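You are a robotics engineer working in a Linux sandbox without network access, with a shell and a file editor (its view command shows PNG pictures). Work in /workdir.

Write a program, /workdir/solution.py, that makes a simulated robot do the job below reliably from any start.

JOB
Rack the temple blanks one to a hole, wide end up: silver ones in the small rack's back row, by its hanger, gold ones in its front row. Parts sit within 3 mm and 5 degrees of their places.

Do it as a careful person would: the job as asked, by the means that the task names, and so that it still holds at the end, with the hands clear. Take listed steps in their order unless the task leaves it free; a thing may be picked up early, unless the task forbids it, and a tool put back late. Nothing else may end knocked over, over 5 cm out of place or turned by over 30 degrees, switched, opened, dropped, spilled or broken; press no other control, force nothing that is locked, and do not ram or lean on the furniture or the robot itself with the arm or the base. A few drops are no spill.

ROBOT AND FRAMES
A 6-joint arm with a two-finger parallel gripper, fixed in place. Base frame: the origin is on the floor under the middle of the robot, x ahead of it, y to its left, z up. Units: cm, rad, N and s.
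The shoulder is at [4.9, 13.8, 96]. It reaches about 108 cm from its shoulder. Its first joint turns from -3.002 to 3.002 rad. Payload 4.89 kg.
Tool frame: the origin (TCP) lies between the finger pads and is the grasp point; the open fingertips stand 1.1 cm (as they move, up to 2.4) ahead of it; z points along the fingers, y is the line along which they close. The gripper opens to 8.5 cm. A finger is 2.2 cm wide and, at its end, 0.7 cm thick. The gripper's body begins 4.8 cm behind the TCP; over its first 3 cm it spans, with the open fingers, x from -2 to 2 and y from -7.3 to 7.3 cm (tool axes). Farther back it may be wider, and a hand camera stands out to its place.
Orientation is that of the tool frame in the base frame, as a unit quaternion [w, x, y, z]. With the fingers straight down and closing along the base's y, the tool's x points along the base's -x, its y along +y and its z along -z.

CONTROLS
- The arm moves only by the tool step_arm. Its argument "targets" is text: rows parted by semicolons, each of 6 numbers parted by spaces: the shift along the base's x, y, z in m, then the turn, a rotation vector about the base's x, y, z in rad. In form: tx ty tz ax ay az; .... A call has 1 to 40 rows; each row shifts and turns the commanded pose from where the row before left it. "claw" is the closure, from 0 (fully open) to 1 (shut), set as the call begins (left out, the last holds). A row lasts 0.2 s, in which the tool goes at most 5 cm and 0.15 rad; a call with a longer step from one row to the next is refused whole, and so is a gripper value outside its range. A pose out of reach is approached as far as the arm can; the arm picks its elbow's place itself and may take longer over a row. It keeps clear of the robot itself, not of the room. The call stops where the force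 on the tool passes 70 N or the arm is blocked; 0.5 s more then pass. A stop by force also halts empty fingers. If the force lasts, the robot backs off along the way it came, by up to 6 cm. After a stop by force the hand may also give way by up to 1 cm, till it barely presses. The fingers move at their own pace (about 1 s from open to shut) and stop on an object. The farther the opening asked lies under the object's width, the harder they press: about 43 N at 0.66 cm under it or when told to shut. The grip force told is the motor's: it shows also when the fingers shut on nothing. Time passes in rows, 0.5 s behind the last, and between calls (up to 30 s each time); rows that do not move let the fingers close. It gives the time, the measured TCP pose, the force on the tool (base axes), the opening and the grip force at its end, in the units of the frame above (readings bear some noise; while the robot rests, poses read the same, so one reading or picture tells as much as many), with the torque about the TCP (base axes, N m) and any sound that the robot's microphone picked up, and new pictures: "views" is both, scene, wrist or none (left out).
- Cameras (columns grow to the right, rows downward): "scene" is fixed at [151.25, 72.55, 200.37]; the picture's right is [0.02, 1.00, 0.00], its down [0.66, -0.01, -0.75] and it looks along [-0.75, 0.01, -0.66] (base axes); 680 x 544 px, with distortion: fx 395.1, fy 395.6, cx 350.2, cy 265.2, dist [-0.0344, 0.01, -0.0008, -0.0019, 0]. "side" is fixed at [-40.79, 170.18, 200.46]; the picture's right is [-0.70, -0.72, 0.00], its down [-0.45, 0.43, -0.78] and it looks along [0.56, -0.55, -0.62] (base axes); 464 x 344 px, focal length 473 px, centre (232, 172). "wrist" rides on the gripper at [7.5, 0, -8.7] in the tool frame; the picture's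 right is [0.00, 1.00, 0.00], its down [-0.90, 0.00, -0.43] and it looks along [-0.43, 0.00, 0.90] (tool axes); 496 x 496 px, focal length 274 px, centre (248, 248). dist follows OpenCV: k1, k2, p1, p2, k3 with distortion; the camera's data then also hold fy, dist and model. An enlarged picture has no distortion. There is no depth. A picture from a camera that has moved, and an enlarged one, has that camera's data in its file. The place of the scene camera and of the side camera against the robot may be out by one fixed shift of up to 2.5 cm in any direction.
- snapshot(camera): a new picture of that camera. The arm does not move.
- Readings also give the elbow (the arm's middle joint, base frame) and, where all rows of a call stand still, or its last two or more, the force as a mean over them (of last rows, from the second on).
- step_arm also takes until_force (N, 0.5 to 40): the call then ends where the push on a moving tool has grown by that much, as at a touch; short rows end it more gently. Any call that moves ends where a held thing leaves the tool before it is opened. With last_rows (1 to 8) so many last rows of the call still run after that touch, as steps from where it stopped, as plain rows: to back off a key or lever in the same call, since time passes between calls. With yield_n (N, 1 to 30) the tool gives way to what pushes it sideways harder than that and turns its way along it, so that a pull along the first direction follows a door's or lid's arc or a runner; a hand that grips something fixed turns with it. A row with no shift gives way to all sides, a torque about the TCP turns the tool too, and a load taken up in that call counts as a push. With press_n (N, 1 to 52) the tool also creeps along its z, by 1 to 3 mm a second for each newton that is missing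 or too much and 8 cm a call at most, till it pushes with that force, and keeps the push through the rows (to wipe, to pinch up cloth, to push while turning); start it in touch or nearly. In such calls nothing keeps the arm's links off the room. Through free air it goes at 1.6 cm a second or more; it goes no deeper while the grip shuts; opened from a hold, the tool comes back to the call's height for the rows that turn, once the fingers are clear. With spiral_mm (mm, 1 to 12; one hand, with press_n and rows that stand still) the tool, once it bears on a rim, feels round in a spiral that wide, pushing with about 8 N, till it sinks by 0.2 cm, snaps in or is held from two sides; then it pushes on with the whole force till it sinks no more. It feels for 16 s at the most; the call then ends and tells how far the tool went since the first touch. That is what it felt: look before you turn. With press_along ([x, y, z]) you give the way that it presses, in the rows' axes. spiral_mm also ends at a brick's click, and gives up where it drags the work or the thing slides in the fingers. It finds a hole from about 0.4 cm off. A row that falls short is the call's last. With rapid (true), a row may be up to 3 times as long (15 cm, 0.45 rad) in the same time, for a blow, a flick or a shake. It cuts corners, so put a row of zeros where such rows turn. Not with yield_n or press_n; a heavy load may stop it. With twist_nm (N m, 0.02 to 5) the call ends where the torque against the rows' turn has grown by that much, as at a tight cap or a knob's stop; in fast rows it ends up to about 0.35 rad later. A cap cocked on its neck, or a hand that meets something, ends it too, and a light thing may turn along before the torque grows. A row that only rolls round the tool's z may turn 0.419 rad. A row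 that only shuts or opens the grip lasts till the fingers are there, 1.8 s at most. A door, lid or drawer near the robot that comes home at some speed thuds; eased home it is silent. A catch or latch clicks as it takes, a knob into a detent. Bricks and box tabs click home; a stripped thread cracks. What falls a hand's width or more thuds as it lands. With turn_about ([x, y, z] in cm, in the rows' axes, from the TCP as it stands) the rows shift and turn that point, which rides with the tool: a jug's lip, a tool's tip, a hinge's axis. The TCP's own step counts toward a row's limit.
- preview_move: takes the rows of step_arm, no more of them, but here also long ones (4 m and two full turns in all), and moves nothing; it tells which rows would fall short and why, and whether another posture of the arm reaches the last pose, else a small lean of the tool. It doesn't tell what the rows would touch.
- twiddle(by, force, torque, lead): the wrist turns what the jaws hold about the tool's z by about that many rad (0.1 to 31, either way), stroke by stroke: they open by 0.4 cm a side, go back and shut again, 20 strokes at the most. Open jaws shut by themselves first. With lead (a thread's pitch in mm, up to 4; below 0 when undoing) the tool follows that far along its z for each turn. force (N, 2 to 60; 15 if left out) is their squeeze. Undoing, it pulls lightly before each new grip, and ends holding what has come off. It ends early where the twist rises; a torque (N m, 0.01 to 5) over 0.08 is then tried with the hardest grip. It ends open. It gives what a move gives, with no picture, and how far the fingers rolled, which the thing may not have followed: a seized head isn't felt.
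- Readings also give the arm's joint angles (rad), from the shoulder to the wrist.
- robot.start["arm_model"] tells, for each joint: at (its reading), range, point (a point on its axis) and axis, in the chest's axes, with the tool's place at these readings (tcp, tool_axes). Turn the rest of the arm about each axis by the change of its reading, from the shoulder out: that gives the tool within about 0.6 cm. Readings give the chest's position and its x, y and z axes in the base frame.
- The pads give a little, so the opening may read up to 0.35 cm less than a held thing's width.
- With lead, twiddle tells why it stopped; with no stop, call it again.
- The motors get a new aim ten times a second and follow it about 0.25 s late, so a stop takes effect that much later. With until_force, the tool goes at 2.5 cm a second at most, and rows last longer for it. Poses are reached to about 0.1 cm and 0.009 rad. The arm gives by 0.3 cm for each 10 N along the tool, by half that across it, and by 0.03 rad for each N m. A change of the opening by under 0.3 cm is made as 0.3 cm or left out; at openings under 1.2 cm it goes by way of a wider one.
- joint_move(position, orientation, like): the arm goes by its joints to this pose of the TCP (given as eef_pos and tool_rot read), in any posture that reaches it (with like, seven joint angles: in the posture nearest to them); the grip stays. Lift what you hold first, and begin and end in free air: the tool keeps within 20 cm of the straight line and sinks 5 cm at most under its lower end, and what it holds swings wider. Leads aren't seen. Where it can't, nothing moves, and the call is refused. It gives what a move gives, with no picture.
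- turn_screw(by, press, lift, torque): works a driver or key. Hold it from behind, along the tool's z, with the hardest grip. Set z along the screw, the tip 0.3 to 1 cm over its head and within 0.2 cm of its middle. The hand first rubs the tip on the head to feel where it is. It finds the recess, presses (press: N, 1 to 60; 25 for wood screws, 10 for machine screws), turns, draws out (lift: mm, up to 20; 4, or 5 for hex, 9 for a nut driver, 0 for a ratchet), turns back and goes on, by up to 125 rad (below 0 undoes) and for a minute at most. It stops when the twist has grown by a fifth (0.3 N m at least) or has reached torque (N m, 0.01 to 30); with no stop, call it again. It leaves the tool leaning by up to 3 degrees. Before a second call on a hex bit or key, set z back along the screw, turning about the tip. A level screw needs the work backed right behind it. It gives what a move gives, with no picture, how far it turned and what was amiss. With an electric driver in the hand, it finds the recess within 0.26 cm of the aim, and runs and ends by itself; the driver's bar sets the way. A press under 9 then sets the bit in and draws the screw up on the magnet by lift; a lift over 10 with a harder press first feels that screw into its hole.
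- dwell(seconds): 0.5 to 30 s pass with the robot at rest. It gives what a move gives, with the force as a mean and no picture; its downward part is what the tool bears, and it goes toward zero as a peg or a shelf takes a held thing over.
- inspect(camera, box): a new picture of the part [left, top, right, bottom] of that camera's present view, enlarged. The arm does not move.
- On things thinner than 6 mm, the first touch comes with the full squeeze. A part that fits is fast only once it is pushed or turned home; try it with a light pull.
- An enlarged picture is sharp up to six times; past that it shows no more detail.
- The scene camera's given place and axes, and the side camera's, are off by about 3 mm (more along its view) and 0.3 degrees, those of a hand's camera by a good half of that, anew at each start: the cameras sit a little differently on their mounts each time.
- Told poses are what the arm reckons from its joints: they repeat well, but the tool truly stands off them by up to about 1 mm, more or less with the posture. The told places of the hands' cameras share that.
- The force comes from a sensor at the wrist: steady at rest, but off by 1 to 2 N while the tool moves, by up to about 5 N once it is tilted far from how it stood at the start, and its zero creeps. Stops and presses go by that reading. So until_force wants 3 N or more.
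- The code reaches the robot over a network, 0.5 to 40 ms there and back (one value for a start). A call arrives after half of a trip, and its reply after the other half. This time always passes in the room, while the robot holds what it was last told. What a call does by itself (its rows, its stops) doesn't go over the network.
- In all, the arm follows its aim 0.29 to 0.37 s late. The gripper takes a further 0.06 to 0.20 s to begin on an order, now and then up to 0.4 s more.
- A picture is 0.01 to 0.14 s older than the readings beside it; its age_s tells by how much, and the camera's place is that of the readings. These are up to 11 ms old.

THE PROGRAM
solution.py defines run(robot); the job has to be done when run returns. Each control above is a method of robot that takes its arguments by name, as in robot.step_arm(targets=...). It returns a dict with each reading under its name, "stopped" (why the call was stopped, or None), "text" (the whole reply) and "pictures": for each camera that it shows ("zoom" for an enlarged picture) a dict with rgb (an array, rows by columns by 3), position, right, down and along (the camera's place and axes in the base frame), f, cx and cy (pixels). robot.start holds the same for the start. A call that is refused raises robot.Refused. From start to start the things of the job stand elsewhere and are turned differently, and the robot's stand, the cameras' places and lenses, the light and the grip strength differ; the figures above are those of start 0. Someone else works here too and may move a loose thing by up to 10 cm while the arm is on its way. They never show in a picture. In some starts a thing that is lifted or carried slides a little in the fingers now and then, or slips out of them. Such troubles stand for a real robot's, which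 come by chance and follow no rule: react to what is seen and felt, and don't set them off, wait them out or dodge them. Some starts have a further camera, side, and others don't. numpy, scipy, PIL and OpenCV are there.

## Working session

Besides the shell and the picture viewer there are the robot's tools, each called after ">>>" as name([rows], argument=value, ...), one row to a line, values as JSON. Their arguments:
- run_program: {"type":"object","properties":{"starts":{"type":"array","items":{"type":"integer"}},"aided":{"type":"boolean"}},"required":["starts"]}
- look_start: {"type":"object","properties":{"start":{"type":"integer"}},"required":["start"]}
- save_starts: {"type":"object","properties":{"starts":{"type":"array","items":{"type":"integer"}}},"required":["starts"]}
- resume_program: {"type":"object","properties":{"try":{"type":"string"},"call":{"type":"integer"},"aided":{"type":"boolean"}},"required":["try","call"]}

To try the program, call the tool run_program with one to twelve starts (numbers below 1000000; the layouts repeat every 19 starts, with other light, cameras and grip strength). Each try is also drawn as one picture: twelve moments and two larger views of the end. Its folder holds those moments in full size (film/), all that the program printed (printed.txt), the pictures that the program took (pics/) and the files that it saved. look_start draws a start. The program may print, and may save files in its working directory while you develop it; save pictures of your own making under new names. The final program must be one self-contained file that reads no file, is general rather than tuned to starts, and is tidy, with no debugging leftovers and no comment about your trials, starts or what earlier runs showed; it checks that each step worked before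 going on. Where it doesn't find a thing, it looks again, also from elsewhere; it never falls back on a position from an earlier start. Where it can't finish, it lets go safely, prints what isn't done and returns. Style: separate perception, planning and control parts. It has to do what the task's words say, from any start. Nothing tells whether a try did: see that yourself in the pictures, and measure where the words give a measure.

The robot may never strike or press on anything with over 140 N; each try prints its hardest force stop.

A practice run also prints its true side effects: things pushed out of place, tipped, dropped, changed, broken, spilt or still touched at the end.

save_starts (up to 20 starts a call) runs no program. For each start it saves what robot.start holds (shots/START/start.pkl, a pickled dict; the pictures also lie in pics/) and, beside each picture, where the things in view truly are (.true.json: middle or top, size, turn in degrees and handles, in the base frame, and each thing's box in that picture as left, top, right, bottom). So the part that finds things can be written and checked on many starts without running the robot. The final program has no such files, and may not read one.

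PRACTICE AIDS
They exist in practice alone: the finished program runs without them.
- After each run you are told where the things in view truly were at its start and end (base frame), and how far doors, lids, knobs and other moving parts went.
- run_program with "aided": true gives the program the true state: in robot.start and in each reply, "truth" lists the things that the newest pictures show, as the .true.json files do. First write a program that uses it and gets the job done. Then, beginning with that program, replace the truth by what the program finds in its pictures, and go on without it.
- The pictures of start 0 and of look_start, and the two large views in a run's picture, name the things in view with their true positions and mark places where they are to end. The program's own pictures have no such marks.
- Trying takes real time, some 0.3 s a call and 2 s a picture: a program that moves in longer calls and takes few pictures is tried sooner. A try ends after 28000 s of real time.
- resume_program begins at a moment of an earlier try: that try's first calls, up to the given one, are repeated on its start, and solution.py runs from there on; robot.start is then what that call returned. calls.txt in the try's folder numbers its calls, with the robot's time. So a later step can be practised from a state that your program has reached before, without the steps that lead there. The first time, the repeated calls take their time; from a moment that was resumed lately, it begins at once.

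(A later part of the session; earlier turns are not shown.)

```bash
cd /workdir; wc -l src/*; cat build.sh; cat src/a_head.py src/b_see.py
```

```text
  140 src/a_head.py
  132 src/b_see.py
  284 src/c_see.py
   51 src/d_see.py
  466 src/e_plan.py
   98 src/f_ctl.py
  460 src/g_job.py
   68 src/z_dev.py
 1699 total
#!/bin/sh
cd /workdir/src; cat a_head.py b_see.py c_see.py d_see.py e_plan.py f_ctl.py g_job.py > ../main.py
if [ "$1" = final ]; then cp ../main.py ../solution.py; else cat ../main.py z_dev.py $1 > ../solution.py; fi
cd ..; python -c "import solution"
"""Rack the temple blanks, wide end up: silver in the back row, gold in the front row.

Lengths are in cm and angles in rad. The parts: geometry, perception, planning, control, the job.
"""
import itertools
from dataclasses import dataclass

import cv2
import numpy as np
from scipy.ndimage import gaussian_filter1d, maximum_filter
from scipy.optimize import least_squares
from scipy.spatial.transform import Rotation

# ======================================================================================
# Geometry: the sizes of the things, and poses
# ======================================================================================

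UP = np.array([0.0, 0.0, 1.0])
BENCH_GUESS = 76.0              # only to aim the first look; the height is then measured

# The hand, in the tool frame.
FULL_OPENING = 8.5
TIPS_OPEN, TIPS_SHUT = 1.1, 2.39
PAD_HALF_WIDTH = 1.1
CAMERA_PLACE = np.array([7.5, 0.0, -8.8])
CAMERA_AXES = np.array([[0.0, 1.0, 0.0], [-0.903, 0.0, -0.43], [-0.43, 0.0, 0.903]]).T

# A blank, along its axis from its middle towards the wide end.
HALF_LENGTH, NECK = 5.2, 3.3
SHAFT_WIDTH, HEAD_WIDTH, THICKNESS = 0.45, 0.8, 0.3

# A board: x along its two ribs, y towards the side on which the wide ends lie, origin on the bench.
BOARD_HALF = np.array([11.5, 6.2])
BASE_HEIGHT, RIB_HEIGHT = 0.8, 1.95
RIBS, RIB_HALF_WIDTH = (-3.7, 2.8), 0.4
ON_RIBS = RIB_HEIGHT + THICKNESS / 2
BETWEEN_RIBS = -0.7             # the point of a blank on a board that lies midway between the ribs

# The rack: x along the rows, y towards the hanger, origin amid the holes of the top plate.
PLATE_HEIGHT, HOLE_DEPTH, HOLE_RADIUS = 7.0, 5.0, 0.47
HOLES = np.array([[[1.6 * (k - 3) + (0.4 if row % 2 else -0.4), 1.386 * (row - 2), 0.0]
                   for k in range(7)] for row in range(5)])
ROW_OF = {"silver": 4, "gold": 0}
HANGER = np.array([[0, 5.25, -5], [0, 5.25, 21.2], [0, 4.6, 22.6], [0, 3.05, 23.15],
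                   [0, 1.5, 22.6], [0, 0.85, 20.3]])
BRACES = np.array([[-7, 4.2, 0], [-6.8, 5.25, 1.5], [0, 5.25, 7.1], [6.8, 5.25, 1.5], [7, 4.2, 0]])


def unit(v):
    return v / np.linalg.norm(v, axis=-1, keepdims=True)


def level(v):
    return unit(v * np.array([1.0, 1.0, 0.0]))


def heading(angle):
    return np.array([np.cos(angle), np.sin(angle), 0.0])


def azimuth(v):
    return np.arctan2(v[1], v[0])


def turn(vector):
    return Rotation.from_rotvec(vector).as_matrix()


def turn_between(start, end):
    return Rotation.from_matrix(end @ start.T).as_rotvec()


def axes_from(x, z):
    return np.stack([x, np.cross(z, x), z], axis=1)


@dataclass(frozen=True, eq=False)
class Pose:
    p: np.ndarray
    R: np.ndarray

    def __matmul__(self, other):
        return Pose(self.p + self.R @ other.p, self.R @ other.R)

    def inverse(self):
        return Pose(-self.R.T @ self.p, self.R.T)

    def outer(self, points):
        return np.asarray(points, float) @ self.R.T + self.p

    def inner(self, points):
        return (np.asarray(points, float) - self.p) @ self.R

    def moved(self, shift):
        return Pose(self.p + shift, self.R)


def flat_pose(p, yaw, pitch=0.0):
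    return Pose(np.array(p, float), turn(UP * yaw) @ turn([0.0, -pitch, 0.0]))


def corners(pose, half_x, half_y):
    return pose.outer([[x, y, 0] for x in (-half_x, half_x) for y in (-half_y, half_y)])


def along(pose, s):
    """Points on the x axis of a pose."""
    return pose.outer(np.multiply.outer(s, [1.0, 0.0, 0.0]))


def axis_points(pose):
    return along(pose, np.linspace(-HALF_LENGTH, HALF_LENGTH, 35))


def within(points, pose, half_x, half_y, top=np.inf):
    """Which points lie in a rectangle about a pose, and under `top`."""
    x, y, z = np.moveaxis(pose.inner(points), -1, 0)
    return (np.abs(x) < half_x) & (np.abs(y) < half_y) & (z < top)


def leaning(upright, tip, top):
    """A blank whose ends stand off from those of an upright one, each by (edgewise, flatwise)."""
    tip, top = np.array([-HALF_LENGTH, *tip]), np.array([HALF_LENGTH, *top])
    axis = unit(top - tip)
    return upright @ Pose((tip + top) / 2, axes_from(axis, unit(np.cross(axis, [0, 1, 0]))))


def centred(grip):
    """The pads press a blank into the plane midway between them."""
    axis = unit(grip.R[:, 0] * [1, 0, 1])
    return Pose(grip.p * [1, 0, 1], axes_from(axis, unit(np.cross(axis, [0, np.sign(grip.R[1, 1]), 0]))))


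@dataclass(frozen=True, eq=False)
class Blank:
    """Its pose has x towards the wide end and z through the flat of it."""
    pose: Pose
    colour: str


# ======================================================================================
# Perception
# ======================================================================================

OPPONENTS = np.array([[0.2, 0.2, 0.2], [0.6, 0.0, -0.6], [-0.9, 1.8, -0.9]]) / 255


class View:
    """A picture with its camera; `offset` corrects the camera's place, in its own axes."""

    def __init__(self, picture, offset=(0.0, 0.0, 0.0)):
        self.rgb = np.asarray(picture["rgb"], np.float32)
        axes = np.stack([np.asarray(picture[k], float) for k in ("right", "down", "along")], 1)
        self.camera = Pose(np.asarray(picture["position"], float) + axes @ offset, axes)
        self.focal = np.array([picture["f"], picture.get("fy", picture["f"])])
        self.centre = np.array([picture["cx"], picture["cy"]])
        self.dist = picture.get("dist")
        self.size = np.array(self.rgb.shape[1::-1])

    def slopes(self, points):
        q = self.camera.inner(points)
        return q[..., :2] / np.maximum(q[..., 2:], 1e-3)

    def project(self, points):
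        xy = self.slopes(points)
        if self.dist is not None:
            r2 = np.minimum((xy ** 2).sum(-1, keepdims=True), 2.0)
            xy = xy * (1 + self.dist[0] * r2 + self.dist[1] * r2 ** 2)
        return xy * self.focal + self.centre

    def shows(self, points):
        uv = self.project(points)
        return ((uv > 2) & (uv < self.size - 2)).all(-1)

    def pixels(self, uv):
        uv = np.clip(uv - 0.5, -10, 10000).astype(np.float32)
        return cv2.remap(self.rgb, uv[..., 0], uv[..., 1], cv2.INTER_CUBIC,
                         borderMode=cv2.BORDER_REPLICATE).clip(0, 255)

    def colours(self, points):
        return self.pixels(self.project(points))

    def at_height(self, point, z):
        """The point of the same line of sight that has the height z."""
        sight = point - self.camera.p
        return self.camera.p + sight * (z - self.camera.p[2]) / sight[2]


def plane_grid(pose, half_x, half_y, per_cm):
    xs, ys = (np.arange(-round(h * per_cm), round(h * per_cm) + 1) / per_cm for h in (half_x, half_y))
    x, y = np.meshgrid(xs, ys)
    return pose.outer(np.dstack([x, y, np.zeros_like(x)]))


def tones(rgb):
    """Brightness (with little weight), yellowness and greenness, all as ratios."""
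    r, g, b = np.moveaxis(np.log(rgb + 12.0), -1, 0)
    return np.stack([0.15 * (r + g + b), 0.8 * (r - b), 1.6 * g - 0.8 * (r + b)], -1)


def is_blue(rgb):
    r, g, b = np.moveaxis(rgb + 8.0, -1, 0)
    return (b > 1.35 * r) & (b > 1.2 * g)


def edge_profiles(view, points, outward, reach, step=0.02):
    """Edge strength across an outline, at shifts of up to `reach` from each of its points."""
    shifts = np.arange(-reach - 3 * step, reach + 3.5 * step, step)
    across = view.colours(points[:, None] + shifts[:, None] * outward[:, None]) @ OPPONENTS.T
    slope = gaussian_filter1d(across, 1.5, axis=1, order=1)[:, 3:-3]
    return shifts[3:-3], np.linalg.norm(slope, axis=-1)


def nearest_edges(view, points, outward, reach):
    """The shift of each outline point to its edge, and a weight for it."""
    shifts, strength = edge_profiles(view, points, outward, reach)
    best = strength[:, 1:-1].argmax(1) + 1
    before, peak, after = (strength[np.arange(len(best)), best + k] for k in (-1, 0, 1))
    is_peak = (peak >= before) & (peak >= after) & view.shows(points)
    fraction = np.clip(0.5 * (after - before) / (2 * peak - before - after + 1e-9), -1, 1)
    weight = is_peak * np.minimum(peak / (0.5 * np.median(peak) + 1e-6), 1.0)
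    return shifts[best] + fraction * (shifts[1] - shifts[0]), weight


def fit_outline(views, outline, start, spread, reaches):
    """Fit the parameters of `outline` (giving points and outward directions) to the views.

    Gives the parameters and, for each view and point, whether an edge lies on the outline there.
    """
    start, x = np.array(start, float), np.array(start, float)
    for reach in reaches:
        points, outward = outline(x)
        matches = []
        for view in views:
            shift, weight = nearest_edges(view, points, outward, reach)
            matches.append((view, points + shift[:, None] * outward, weight))
        tangent = np.cross(outward, unit(points - views[0].camera.p))

        def errors(params):
            moved = outline(params)[0]
            parts = [(params - start) / spread]
            for view, edge, weight in matches:
                normal = unit(np.cross(tangent, edge - view.camera.p))
                parts.append(weight * ((moved - edge) * normal).sum(1) / 0.03)
            return np.concatenate(parts)

        result = least_squares(errors, x, loss="soft_l1", x_scale=spread, max_nfev=15)
        x = result.x
    close = np.abs(result.fun[len(x):]).reshape(len(views), -1) < 2.0
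    return x, close & (np.array([weight for _, _, weight in matches]) > 0.3)


def camera_offset(view, tool, width):
    """How far the hand's camera sits from its told place, by the edges of the open pads."""
    points, outward = [], []
    for side in (-1, 1):
        y = side * width / 2
        for t in np.linspace(0, 1, 12):
            points += [[-PAD_HALF_WIDTH, y, 0.5 - 2.2 * t], [1.2 * t - 0.6, y, TIPS_OPEN],
                       [PAD_HALF_WIDTH, y + side * 0.13, 0.4 - 2.8 * t]]
            outward += [[-1, 0, 0], [0, 0, 1], [0, -side, 0]]
    points, outward = tool.outer(points), np.array(outward) @ tool.R.T
    trials = np.array(list(itertools.product(np.arange(-0.6, 0.61, 0.06), repeat=3)))
    seen = points - (trials @ view.camera.R.T)[:, None]
    lit, dark = (np.log(view.colours(seen + k * outward) + 12.0).mean(-1) for k in (0.07, -0.07))
    contrast = (lit - dark).reshape(len(trials), -1, 3)
    score = np.minimum(np.abs(contrast[..., :2]), 0.4).sum((1, 2)) - np.maximum(contrast[..., 2], -0.4).sum(1)
    offset, on_edge = fit_outline([view], lambda x: (points - view.camera.R @ x, outward),
                                  trials[score.argmax()], np.full(3, 0.3), (0.14, 0.1))
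    return offset if on_edge.mean() > 0.7 else None
```

```bash
cd /workdir; cat src/c_see.py
```

```text
def clear_of_fingers(view, points):
    """Whether the hand's camera shows the points, and beyond the wedge that the fingers hide."""
    right, down = np.moveaxis(view.slopes(points), -1, 0)
    return view.shows(points) & (down < 0.07 + np.maximum(np.abs(right) - 0.15, 0))


def spot_boards(view, bench):
    """Rough middles of the blue boards within the arm's reach, from a fixed camera."""
    grid = plane_grid(flat_pose([55, 0, bench + 1], 0), 55, 110, 2)
    reach = np.linalg.norm(grid[..., :2], axis=-1)
    blue = is_blue(view.colours(grid)) & view.shows(grid) & (reach > 40) & (reach < 110)
    density = cv2.GaussianBlur(blue.astype(np.float32), (0, 0), 8)
    spots = []
    while len(spots) < 2 and density.max() > 0.25:
        spots.append(grid.reshape(-1, 3)[density.argmax()])
        density[np.linalg.norm(grid - spots[-1], axis=-1) < 22] = 0
    return spots


def find_boards(view, centre, bench):
    """Poses of the boards that the hand's camera shows whole, but for a half turn."""
    per_cm = 8
    grid = plane_grid(flat_pose([*centre[:2], bench + BASE_HEIGHT / 2], 0), 30, 30, per_cm)
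    blue = (is_blue(view.colours(grid)) & view.shows(grid)).astype(np.uint8)
    blue = cv2.morphologyEx(blue, cv2.MORPH_OPEN, np.ones((5, 5), np.uint8))
    blue = cv2.morphologyEx(blue, cv2.MORPH_CLOSE, np.ones((13, 13), np.uint8))
    boards = []
    for contour in cv2.findContours(blue, cv2.RETR_EXTERNAL, cv2.CHAIN_APPROX_SIMPLE)[0]:
        (u, v), (w, h), degrees = cv2.minAreaRect(contour)
        half = np.array([max(w, h), min(w, h)]) / (2 * per_cm)
        if (np.abs(half - BOARD_HALF) < 0.9).all() and cv2.contourArea(contour) > 0.7 * w * h:
            middle = grid[0, 0] + [u / per_cm, v / per_cm, -BASE_HEIGHT / 2]
            boards.append(flat_pose(middle, np.radians(degrees + (90 if h > w else 0))))
    return boards


def blank_outline():
    """Points on the rim of a blank's upper face, and their outward directions."""
    rim = [(s, side * SHAFT_WIDTH * 0.48, 0, side) for s in np.linspace(-4.8, 3, 14) for side in (-1, 1)]
    rim += [(s, side * HEAD_WIDTH * 0.49, 0, side) for s in np.linspace(3.9, 4.95, 4) for side in (-1, 1)]
    rim += [(-HALF_LENGTH, t, -1, 0) for t in np.linspace(-0.06, 0.06, 4)]
    rim += [(HALF_LENGTH, t, 1, 0) for t in np.linspace(-0.2, 0.2, 4)]
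    rim = np.array(rim)
    return (np.column_stack([rim[:, :2], np.full(len(rim), 0.4 * THICKNESS)]),
            np.column_stack([rim[:, 2:], np.zeros(len(rim))]))


RIM, RIM_OUTWARD = blank_outline()
ENDS_SEEN_AHEAD = (0.1, 0.02)   # how far up a held blank's axis its rounded ends appear to be


def lustres(view, points):
    """How much points look like any metal, like gold and like silver; a step of 1 is a clear one."""
    r, g, b = np.moveaxis(np.log(view.colours(points) + 12.0), -1, 0)
    metal, yellow = 3 * r - 2 * g, np.maximum(r - b, 0)
    return np.stack([metal, yellow, metal - 2 * yellow], -1) / 0.4


def flanks(image, rows):
    """By how much each row of an image exceeds those on its two sides, from -1 to 1."""
    return np.tanh([image - np.roll(image, rows, 0), image - np.roll(image, -rows, 0)])


def thin_lines(view, area, half):
    """Middles and directions of shiny lines as wide as a shaft, the most distinct first."""
    per_cm = 10
    grid = plane_grid(area, half, half, per_cm)
    image, mask = lustres(view, grid), clear_of_fingers(view, grid).astype(np.float32)
    rows, columns = mask.shape
    side = int(np.hypot(rows, columns)) + 1
    best, best_angle = np.zeros_like(mask), np.zeros_like(mask)
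    for degrees in range(0, 180, 3):
        matrix = cv2.getRotationMatrix2D((columns / 2, rows / 2), degrees, 1.0)
        matrix[:, 2] += ((side - columns) / 2, (side - rows) / 2)
        turned = cv2.blur(cv2.warpAffine(image, matrix, (side, side), borderMode=cv2.BORDER_REPLICATE), (7, 3))
        ridge = np.maximum(flanks(turned, 5).min(0), 0) * cv2.warpAffine(mask, matrix, (side, side))[..., None]
        score = cv2.warpAffine(cv2.blur(ridge, (10 * per_cm, 3)).max(-1), matrix, (columns, rows),
                               flags=cv2.WARP_INVERSE_MAP | cv2.INTER_LINEAR)
        best_angle[score > best] = np.radians(degrees)
        best = np.maximum(best, score)
    peaks = np.argwhere((best == maximum_filter(best, 7)) & (best > 0.22))
    peaks = sorted(map(tuple, peaks), key=lambda peak: -best[peak])
    return [Pose(grid[peak], area.R @ turn(UP * best_angle[peak])) for peak in peaks]


def centre_line(view, line, aside):
    """The line, shifted and turned onto the middle of a shaft, and the lustre that shows that best."""
    per_cm, trials = 20, []
    for angle in np.radians(np.arange(-3, 3.1, 0.5)):
        pose = Pose(line.p, line.R @ turn(UP * angle))
        grid = plane_grid(pose, 4.5, 1.4, per_cm)
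        score = np.maximum(flanks(cv2.blur(lustres(view, grid), (7, 3)), 10).min(0), 0).mean(1)
        score = gaussian_filter1d(score, 2.0, axis=0) * (np.abs(pose.inner(grid[:, :1])[..., 1]) <= aside)
        row, kind = np.unravel_index(score.argmax(), score.shape)
        trials.append((score.max(), Pose(grid[row].mean(0), pose.R), kind))
    return max(trials, key=lambda trial: trial[0])[1:]


def trace_blank(view, line, aside, length_spread):
    """Where the tip and the wide end of a blank along a line appear; None if it isn't one."""
    line, kind = centre_line(view, line, aside)
    per_cm, middle = 20, 16
    grid = plane_grid(line, 10, middle / per_cm, per_cm)
    strip = cv2.blur(lustres(view, grid)[..., kind], (3, 3))
    sides = flanks(strip, 11)[:, middle] * view.shows(grid[middle])
    run = np.cumsum(sides.mean(0) - 0.3) / per_cm
    s = np.linspace(-10, 10, len(run))
    length, shift = s - s[:, None], (s + s[:, None]) / 2
    score = run - run[:, None] - ((length - 2 * HALF_LENGTH - 0.3) / length_spread) ** 2 - 0.05 * np.abs(shift)
    first, last = np.unravel_index(score.argmax(), score.shape)
    if not 7.5 < length[first, last] < 12.5 or np.mean(sides.min(0)[first:last] > 0.35) < 0.45:
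        return None
    half_level = np.maximum((strip[middle] + strip[[1, -2]].min(0)) / 2, strip[middle] - 1.5)
    filled = np.clip(2 * (strip - half_level) + 0.5, 0, 1)
    width = np.minimum(filled[middle - 11:middle].sum(0), filled[middle + 1:middle + 12].sum(0))
    ends = grid[middle, [first + 4, last - 3]]
    return ends if np.median(width[first + 6:first + 28]) < np.median(width[last - 28:last - 6]) else ends[::-1]


def between_ends(tip, top):
    axis = unit(top - tip)
    return flat_pose((tip + top) / 2, azimuth(axis), np.arcsin(axis[2]))


def as_long_as_a_blank(view, ends):
    """The pose on the lines of sight to two points, parallel to them, that has a blank's length."""
    sights = ends - view.camera.p
    return between_ends(*view.camera.p + sights * 2 * HALF_LENGTH / np.linalg.norm(ends[1] - ends[0]))


def fit_blank(views, pose, height_spread, pitch_spread=1e-3):
    """A lying blank's pose, fitted to its edges."""
    def outline(x):
        guess = flat_pose(x[:3], x[3], x[4])
        return guess.outer(RIM), RIM_OUTWARD @ guess.R.T

    start = [*pose.p, azimuth(pose.R[:, 0]), np.arcsin(pose.R[2, 0])]
    x, _ = fit_outline(views, outline, start, np.array([1, 1, height_spread, 0.1, pitch_spread]), (0.2, 0.16, 0.14))
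    return flat_pose(x[:3], x[3], x[4])


def shaft_contrast(view, poses):
    """How well the shaft of a blank at each of these poses stands out from its sides."""
    strips = [[s, t, 0] for t in (-0.55, -0.12, 0.12, 0.55) for s in np.linspace(-4.6, 4.6, 40)]
    left, *inner, right = np.moveaxis(lustres(view, np.array([p.outer(strips) for p in poses])).reshape(-1, 4, 40, 3), 1, 0)
    return np.maximum(np.tanh(np.minimum(inner[0] - left, inner[1] - right)), 0).mean(1).max(-1)


def refind_blank(views, pose, aside, height_spread, pitch_spread=1e-3):
    """A lying blank's pose, near the line of the given one, or None if the last view shows none there."""
    ends = trace_blank(views[-1], pose, aside, 0.5)
    return None if ends is None else fit_blank(views, between_ends(*ends), height_spread, pitch_spread)


def fit_in_depth(first, second, pose, heights):
    """The true pose of a blank that the first view shows at `pose`, by a second view; or None."""
    tips, tops = (np.array([first.at_height(end, z) for z in heights]) for end in along(pose, [-HALF_LENGTH, HALF_LENGTH]))
    excess = np.abs(np.linalg.norm(tips[:, None] - tops, axis=-1) - 2 * HALF_LENGTH)
    trials = [between_ends(tips[i], tops[j]) for i, j in np.argwhere(excess < 1.0)]
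    if not trials:
        return None
    score = shaft_contrast(second, trials) - 0.15 * excess[excess < 1.0]
    return refind_blank([first, second], trials[score.argmax()], 0.15, 0.5, 0.1)


def metal_of(view, pose):
    """'gold' or 'silver' by a blank's colour; None for any other. A glare can hide the gold."""
    face = [[[s, t, THICKNESS / 3] for s in np.linspace(-4.6, 4.8, 40)] for t in (-0.1, 0, 0.1)]
    rgb = view.colours(pose.outer(face)).reshape(-1, 3)
    _, yellow, green = tones(rgb).T
    if np.percentile(yellow, 70) > 0.33:
        yellowest = yellow >= np.percentile(yellow, 70)
        return "gold" if 0.1 < np.median(green[yellowest] / yellow[yellowest]) < 1.5 else None
    greener = np.median(green - np.maximum(yellow, 0) / 2)
    return "silver" if np.median(yellow) > -0.2 and greener < 0.06 and np.median(rgb) > 85 else None


def find_blanks(view, area, half):
    """The blanks that lie in a square area, each taken to be level and as high as its length tells."""
    blanks = []
    for line in thin_lines(view, area, half)[:70]:
        ends = None if seen_along(view, blanks, line) else trace_blank(view, line, 0.2, 3.5)
        if ends is None or not clear_of_fingers(view, ends + 0.3 * unit(ends - ends[::-1])).all():
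            continue
        pose = as_long_as_a_blank(view, ends)
        colour = metal_of(view, pose)
        if colour and not seen_along(view, blanks, pose):
            blanks.append(Blank(pose, colour))
    return blanks


def seen_along(view, blanks, line):
    """Whether the view shows a line on one of the blanks."""
    points = along(line, [-2.0, 2.0])
    return any(within(np.array([view.at_height(p, blank.pose.p[2]) for p in points]), blank.pose, 10, 0.35).all()
               for blank in blanks)


def on_axis(pose, line):
    s, t, _ = pose.inner(line.p)
    return abs(s) < 7 and abs(t) < 0.6 and abs(pose.R[:, 0] @ line.R[:, 0]) > 0.97


def hole_map(view, plane, half_x, half_y, per_cm):
    """How much each point of a plane looks like the middle of a hole in a dark plate."""
    grid = plane_grid(plane, half_x, half_y, per_cm)
    rgb = view.colours(grid)
    plate = cv2.medianBlur(rgb.astype(np.uint8), 2 * int(1.1 * per_cm) + 1).astype(np.float32)
    ratio = np.log((cv2.GaussianBlur(rgb, (0, 0), 0.7) + 8) / (plate + 8))
    unlike = np.minimum(np.linalg.norm(ratio, axis=2) / 0.35, 1)
    radius = np.hypot(*np.mgrid[-per_cm:per_cm + 1, -per_cm:per_cm + 1]) / per_cm
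    inner, middle, outer = (np.clip((HOLE_RADIUS + k - radius) * per_cm + 0.5, 0, 1) for k in (-0.2, 0, 0.2))
    kernel = (middle - inner) / (middle - inner).sum() - (outer - middle) / (outer - middle).sum()
    return grid, cv2.filter2D(unlike, -1, kernel.astype(np.float32)) * view.shows(grid)


def match_holes(view, guess, reach, yaws, per_cm):
    """The rack's pose, within `reach` of the guess, at which most holes are seen."""
    grid, response = hole_map(view, guess, reach + 7, reach + 7, per_cm)
    response = cv2.blur(np.maximum(response, 0), (3, 3))
    margin, n = 7 * per_cm, len(response) - 14 * per_cm
    places = grid[margin:margin + n, margin:margin + n]
    preference = 1 + 0.03 * (np.linalg.norm(places - guess.p, axis=-1) < 0.6)
    best_score, best_pose = 0.0, guess
    for yaw in yaws:
        corners = np.round(HOLES.reshape(-1, 3) @ turn(UP * yaw).T * per_cm).astype(int) + margin
        score = sum(response[v:v + n, u:u + n] for u, v, _ in corners) * preference
        if score.max() > best_score:
            best_score, best_pose = score.max(), Pose(places.reshape(-1, 3)[score.argmax()], guess.R @ turn(UP * yaw))
    return best_pose


def fit_rack(view, rack):
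    """The rack's pose fitted to the holes of its top plate, or None if too few are seen."""
    per_cm, window = 25, 9
    for _ in range(3):
        grid, response = hole_map(view, rack, 7, 5, per_cm)
        holes, seen = [], []
        for hole in HOLES.reshape(-1, 3):
            u, v = np.round((hole[:2] + (7, 5)) * per_cm).astype(int) - window
            patch = response[v:v + 2 * window + 1, u:u + 2 * window + 1]
            j, k = np.unravel_index(patch.argmax(), patch.shape)
            if 0 < j < 2 * window and 0 < k < 2 * window and patch[j, k] > 0.25:
                fraction = [0.5 * (c - a) / (2 * b - a - c + 1e-9)
                            for a, b, c in (patch[j, k - 1:k + 2], patch[j - 1:j + 2, k])]
                holes.append(hole)
                seen.append(grid[v + j, u + k] + rack.R[:, :2] @ fraction / per_cm)
        if len(holes) < 12:
            return None
        slopes, distance = view.slopes(np.array(seen)), np.linalg.norm(rack.p - view.camera.p)

        def errors(x):
            return (view.slopes(flat_pose(x[:3], x[3]).outer(holes)) - slopes).ravel() * distance / 0.02

        result = least_squares(errors, [*rack.p, azimuth(rack.R[:, 0])], loss="cauchy")
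        rack = flat_pose(result.x[:3], result.x[3])
    return rack if (np.hypot(*result.fun.reshape(-1, 2).T) < 3).sum() >= 12 else None


def hanger_contrast(view, rack):
    """How much darker than their sides the braces and the rod are, for this pose of the rack."""
    contrast = []
    for start, end in (BRACES[1:3], BRACES[2:4], (BRACES[2], BRACES[2] + 8 * UP)):
        points = rack.outer(np.linspace(start, end, 12))
        aside = 0.8 * unit(np.cross(points[-1] - points[0], points - view.camera.p))
        left, middle, right = np.log(view.colours(np.array([points - aside, points, points + aside])) + 8).mean(-1)
        contrast.append(np.clip(np.minimum(left, right) - middle, 0, 0.5) * view.shows(points))
    return np.mean(contrast)


def find_rack(view, centre, bench, reach):
    """The rack, turned any way, within `reach` of a point; its hanger tells back from front."""
    guess = flat_pose([*centre[:2], bench + PLATE_HEIGHT], 0)
    rough = match_holes(view, guess, reach, np.radians(np.arange(0, 360, 3)), 8)
    other = match_holes(view, Pose(rough.p, rough.R @ turn(UP * np.pi)), 2, [0.0], 8)
    rough = max((rough, other), key=lambda rack: hanger_contrast(view, rack))
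    return fit_rack(view, rough) if hanger_contrast(view, rough) > 0.15 else None


def refind_rack(view, rack):
    """The rack at or near the place where it last stood."""
    return fit_rack(view, match_holes(view, rack, 12, np.radians([0, -2, 2, -4, 4]), 10))
```

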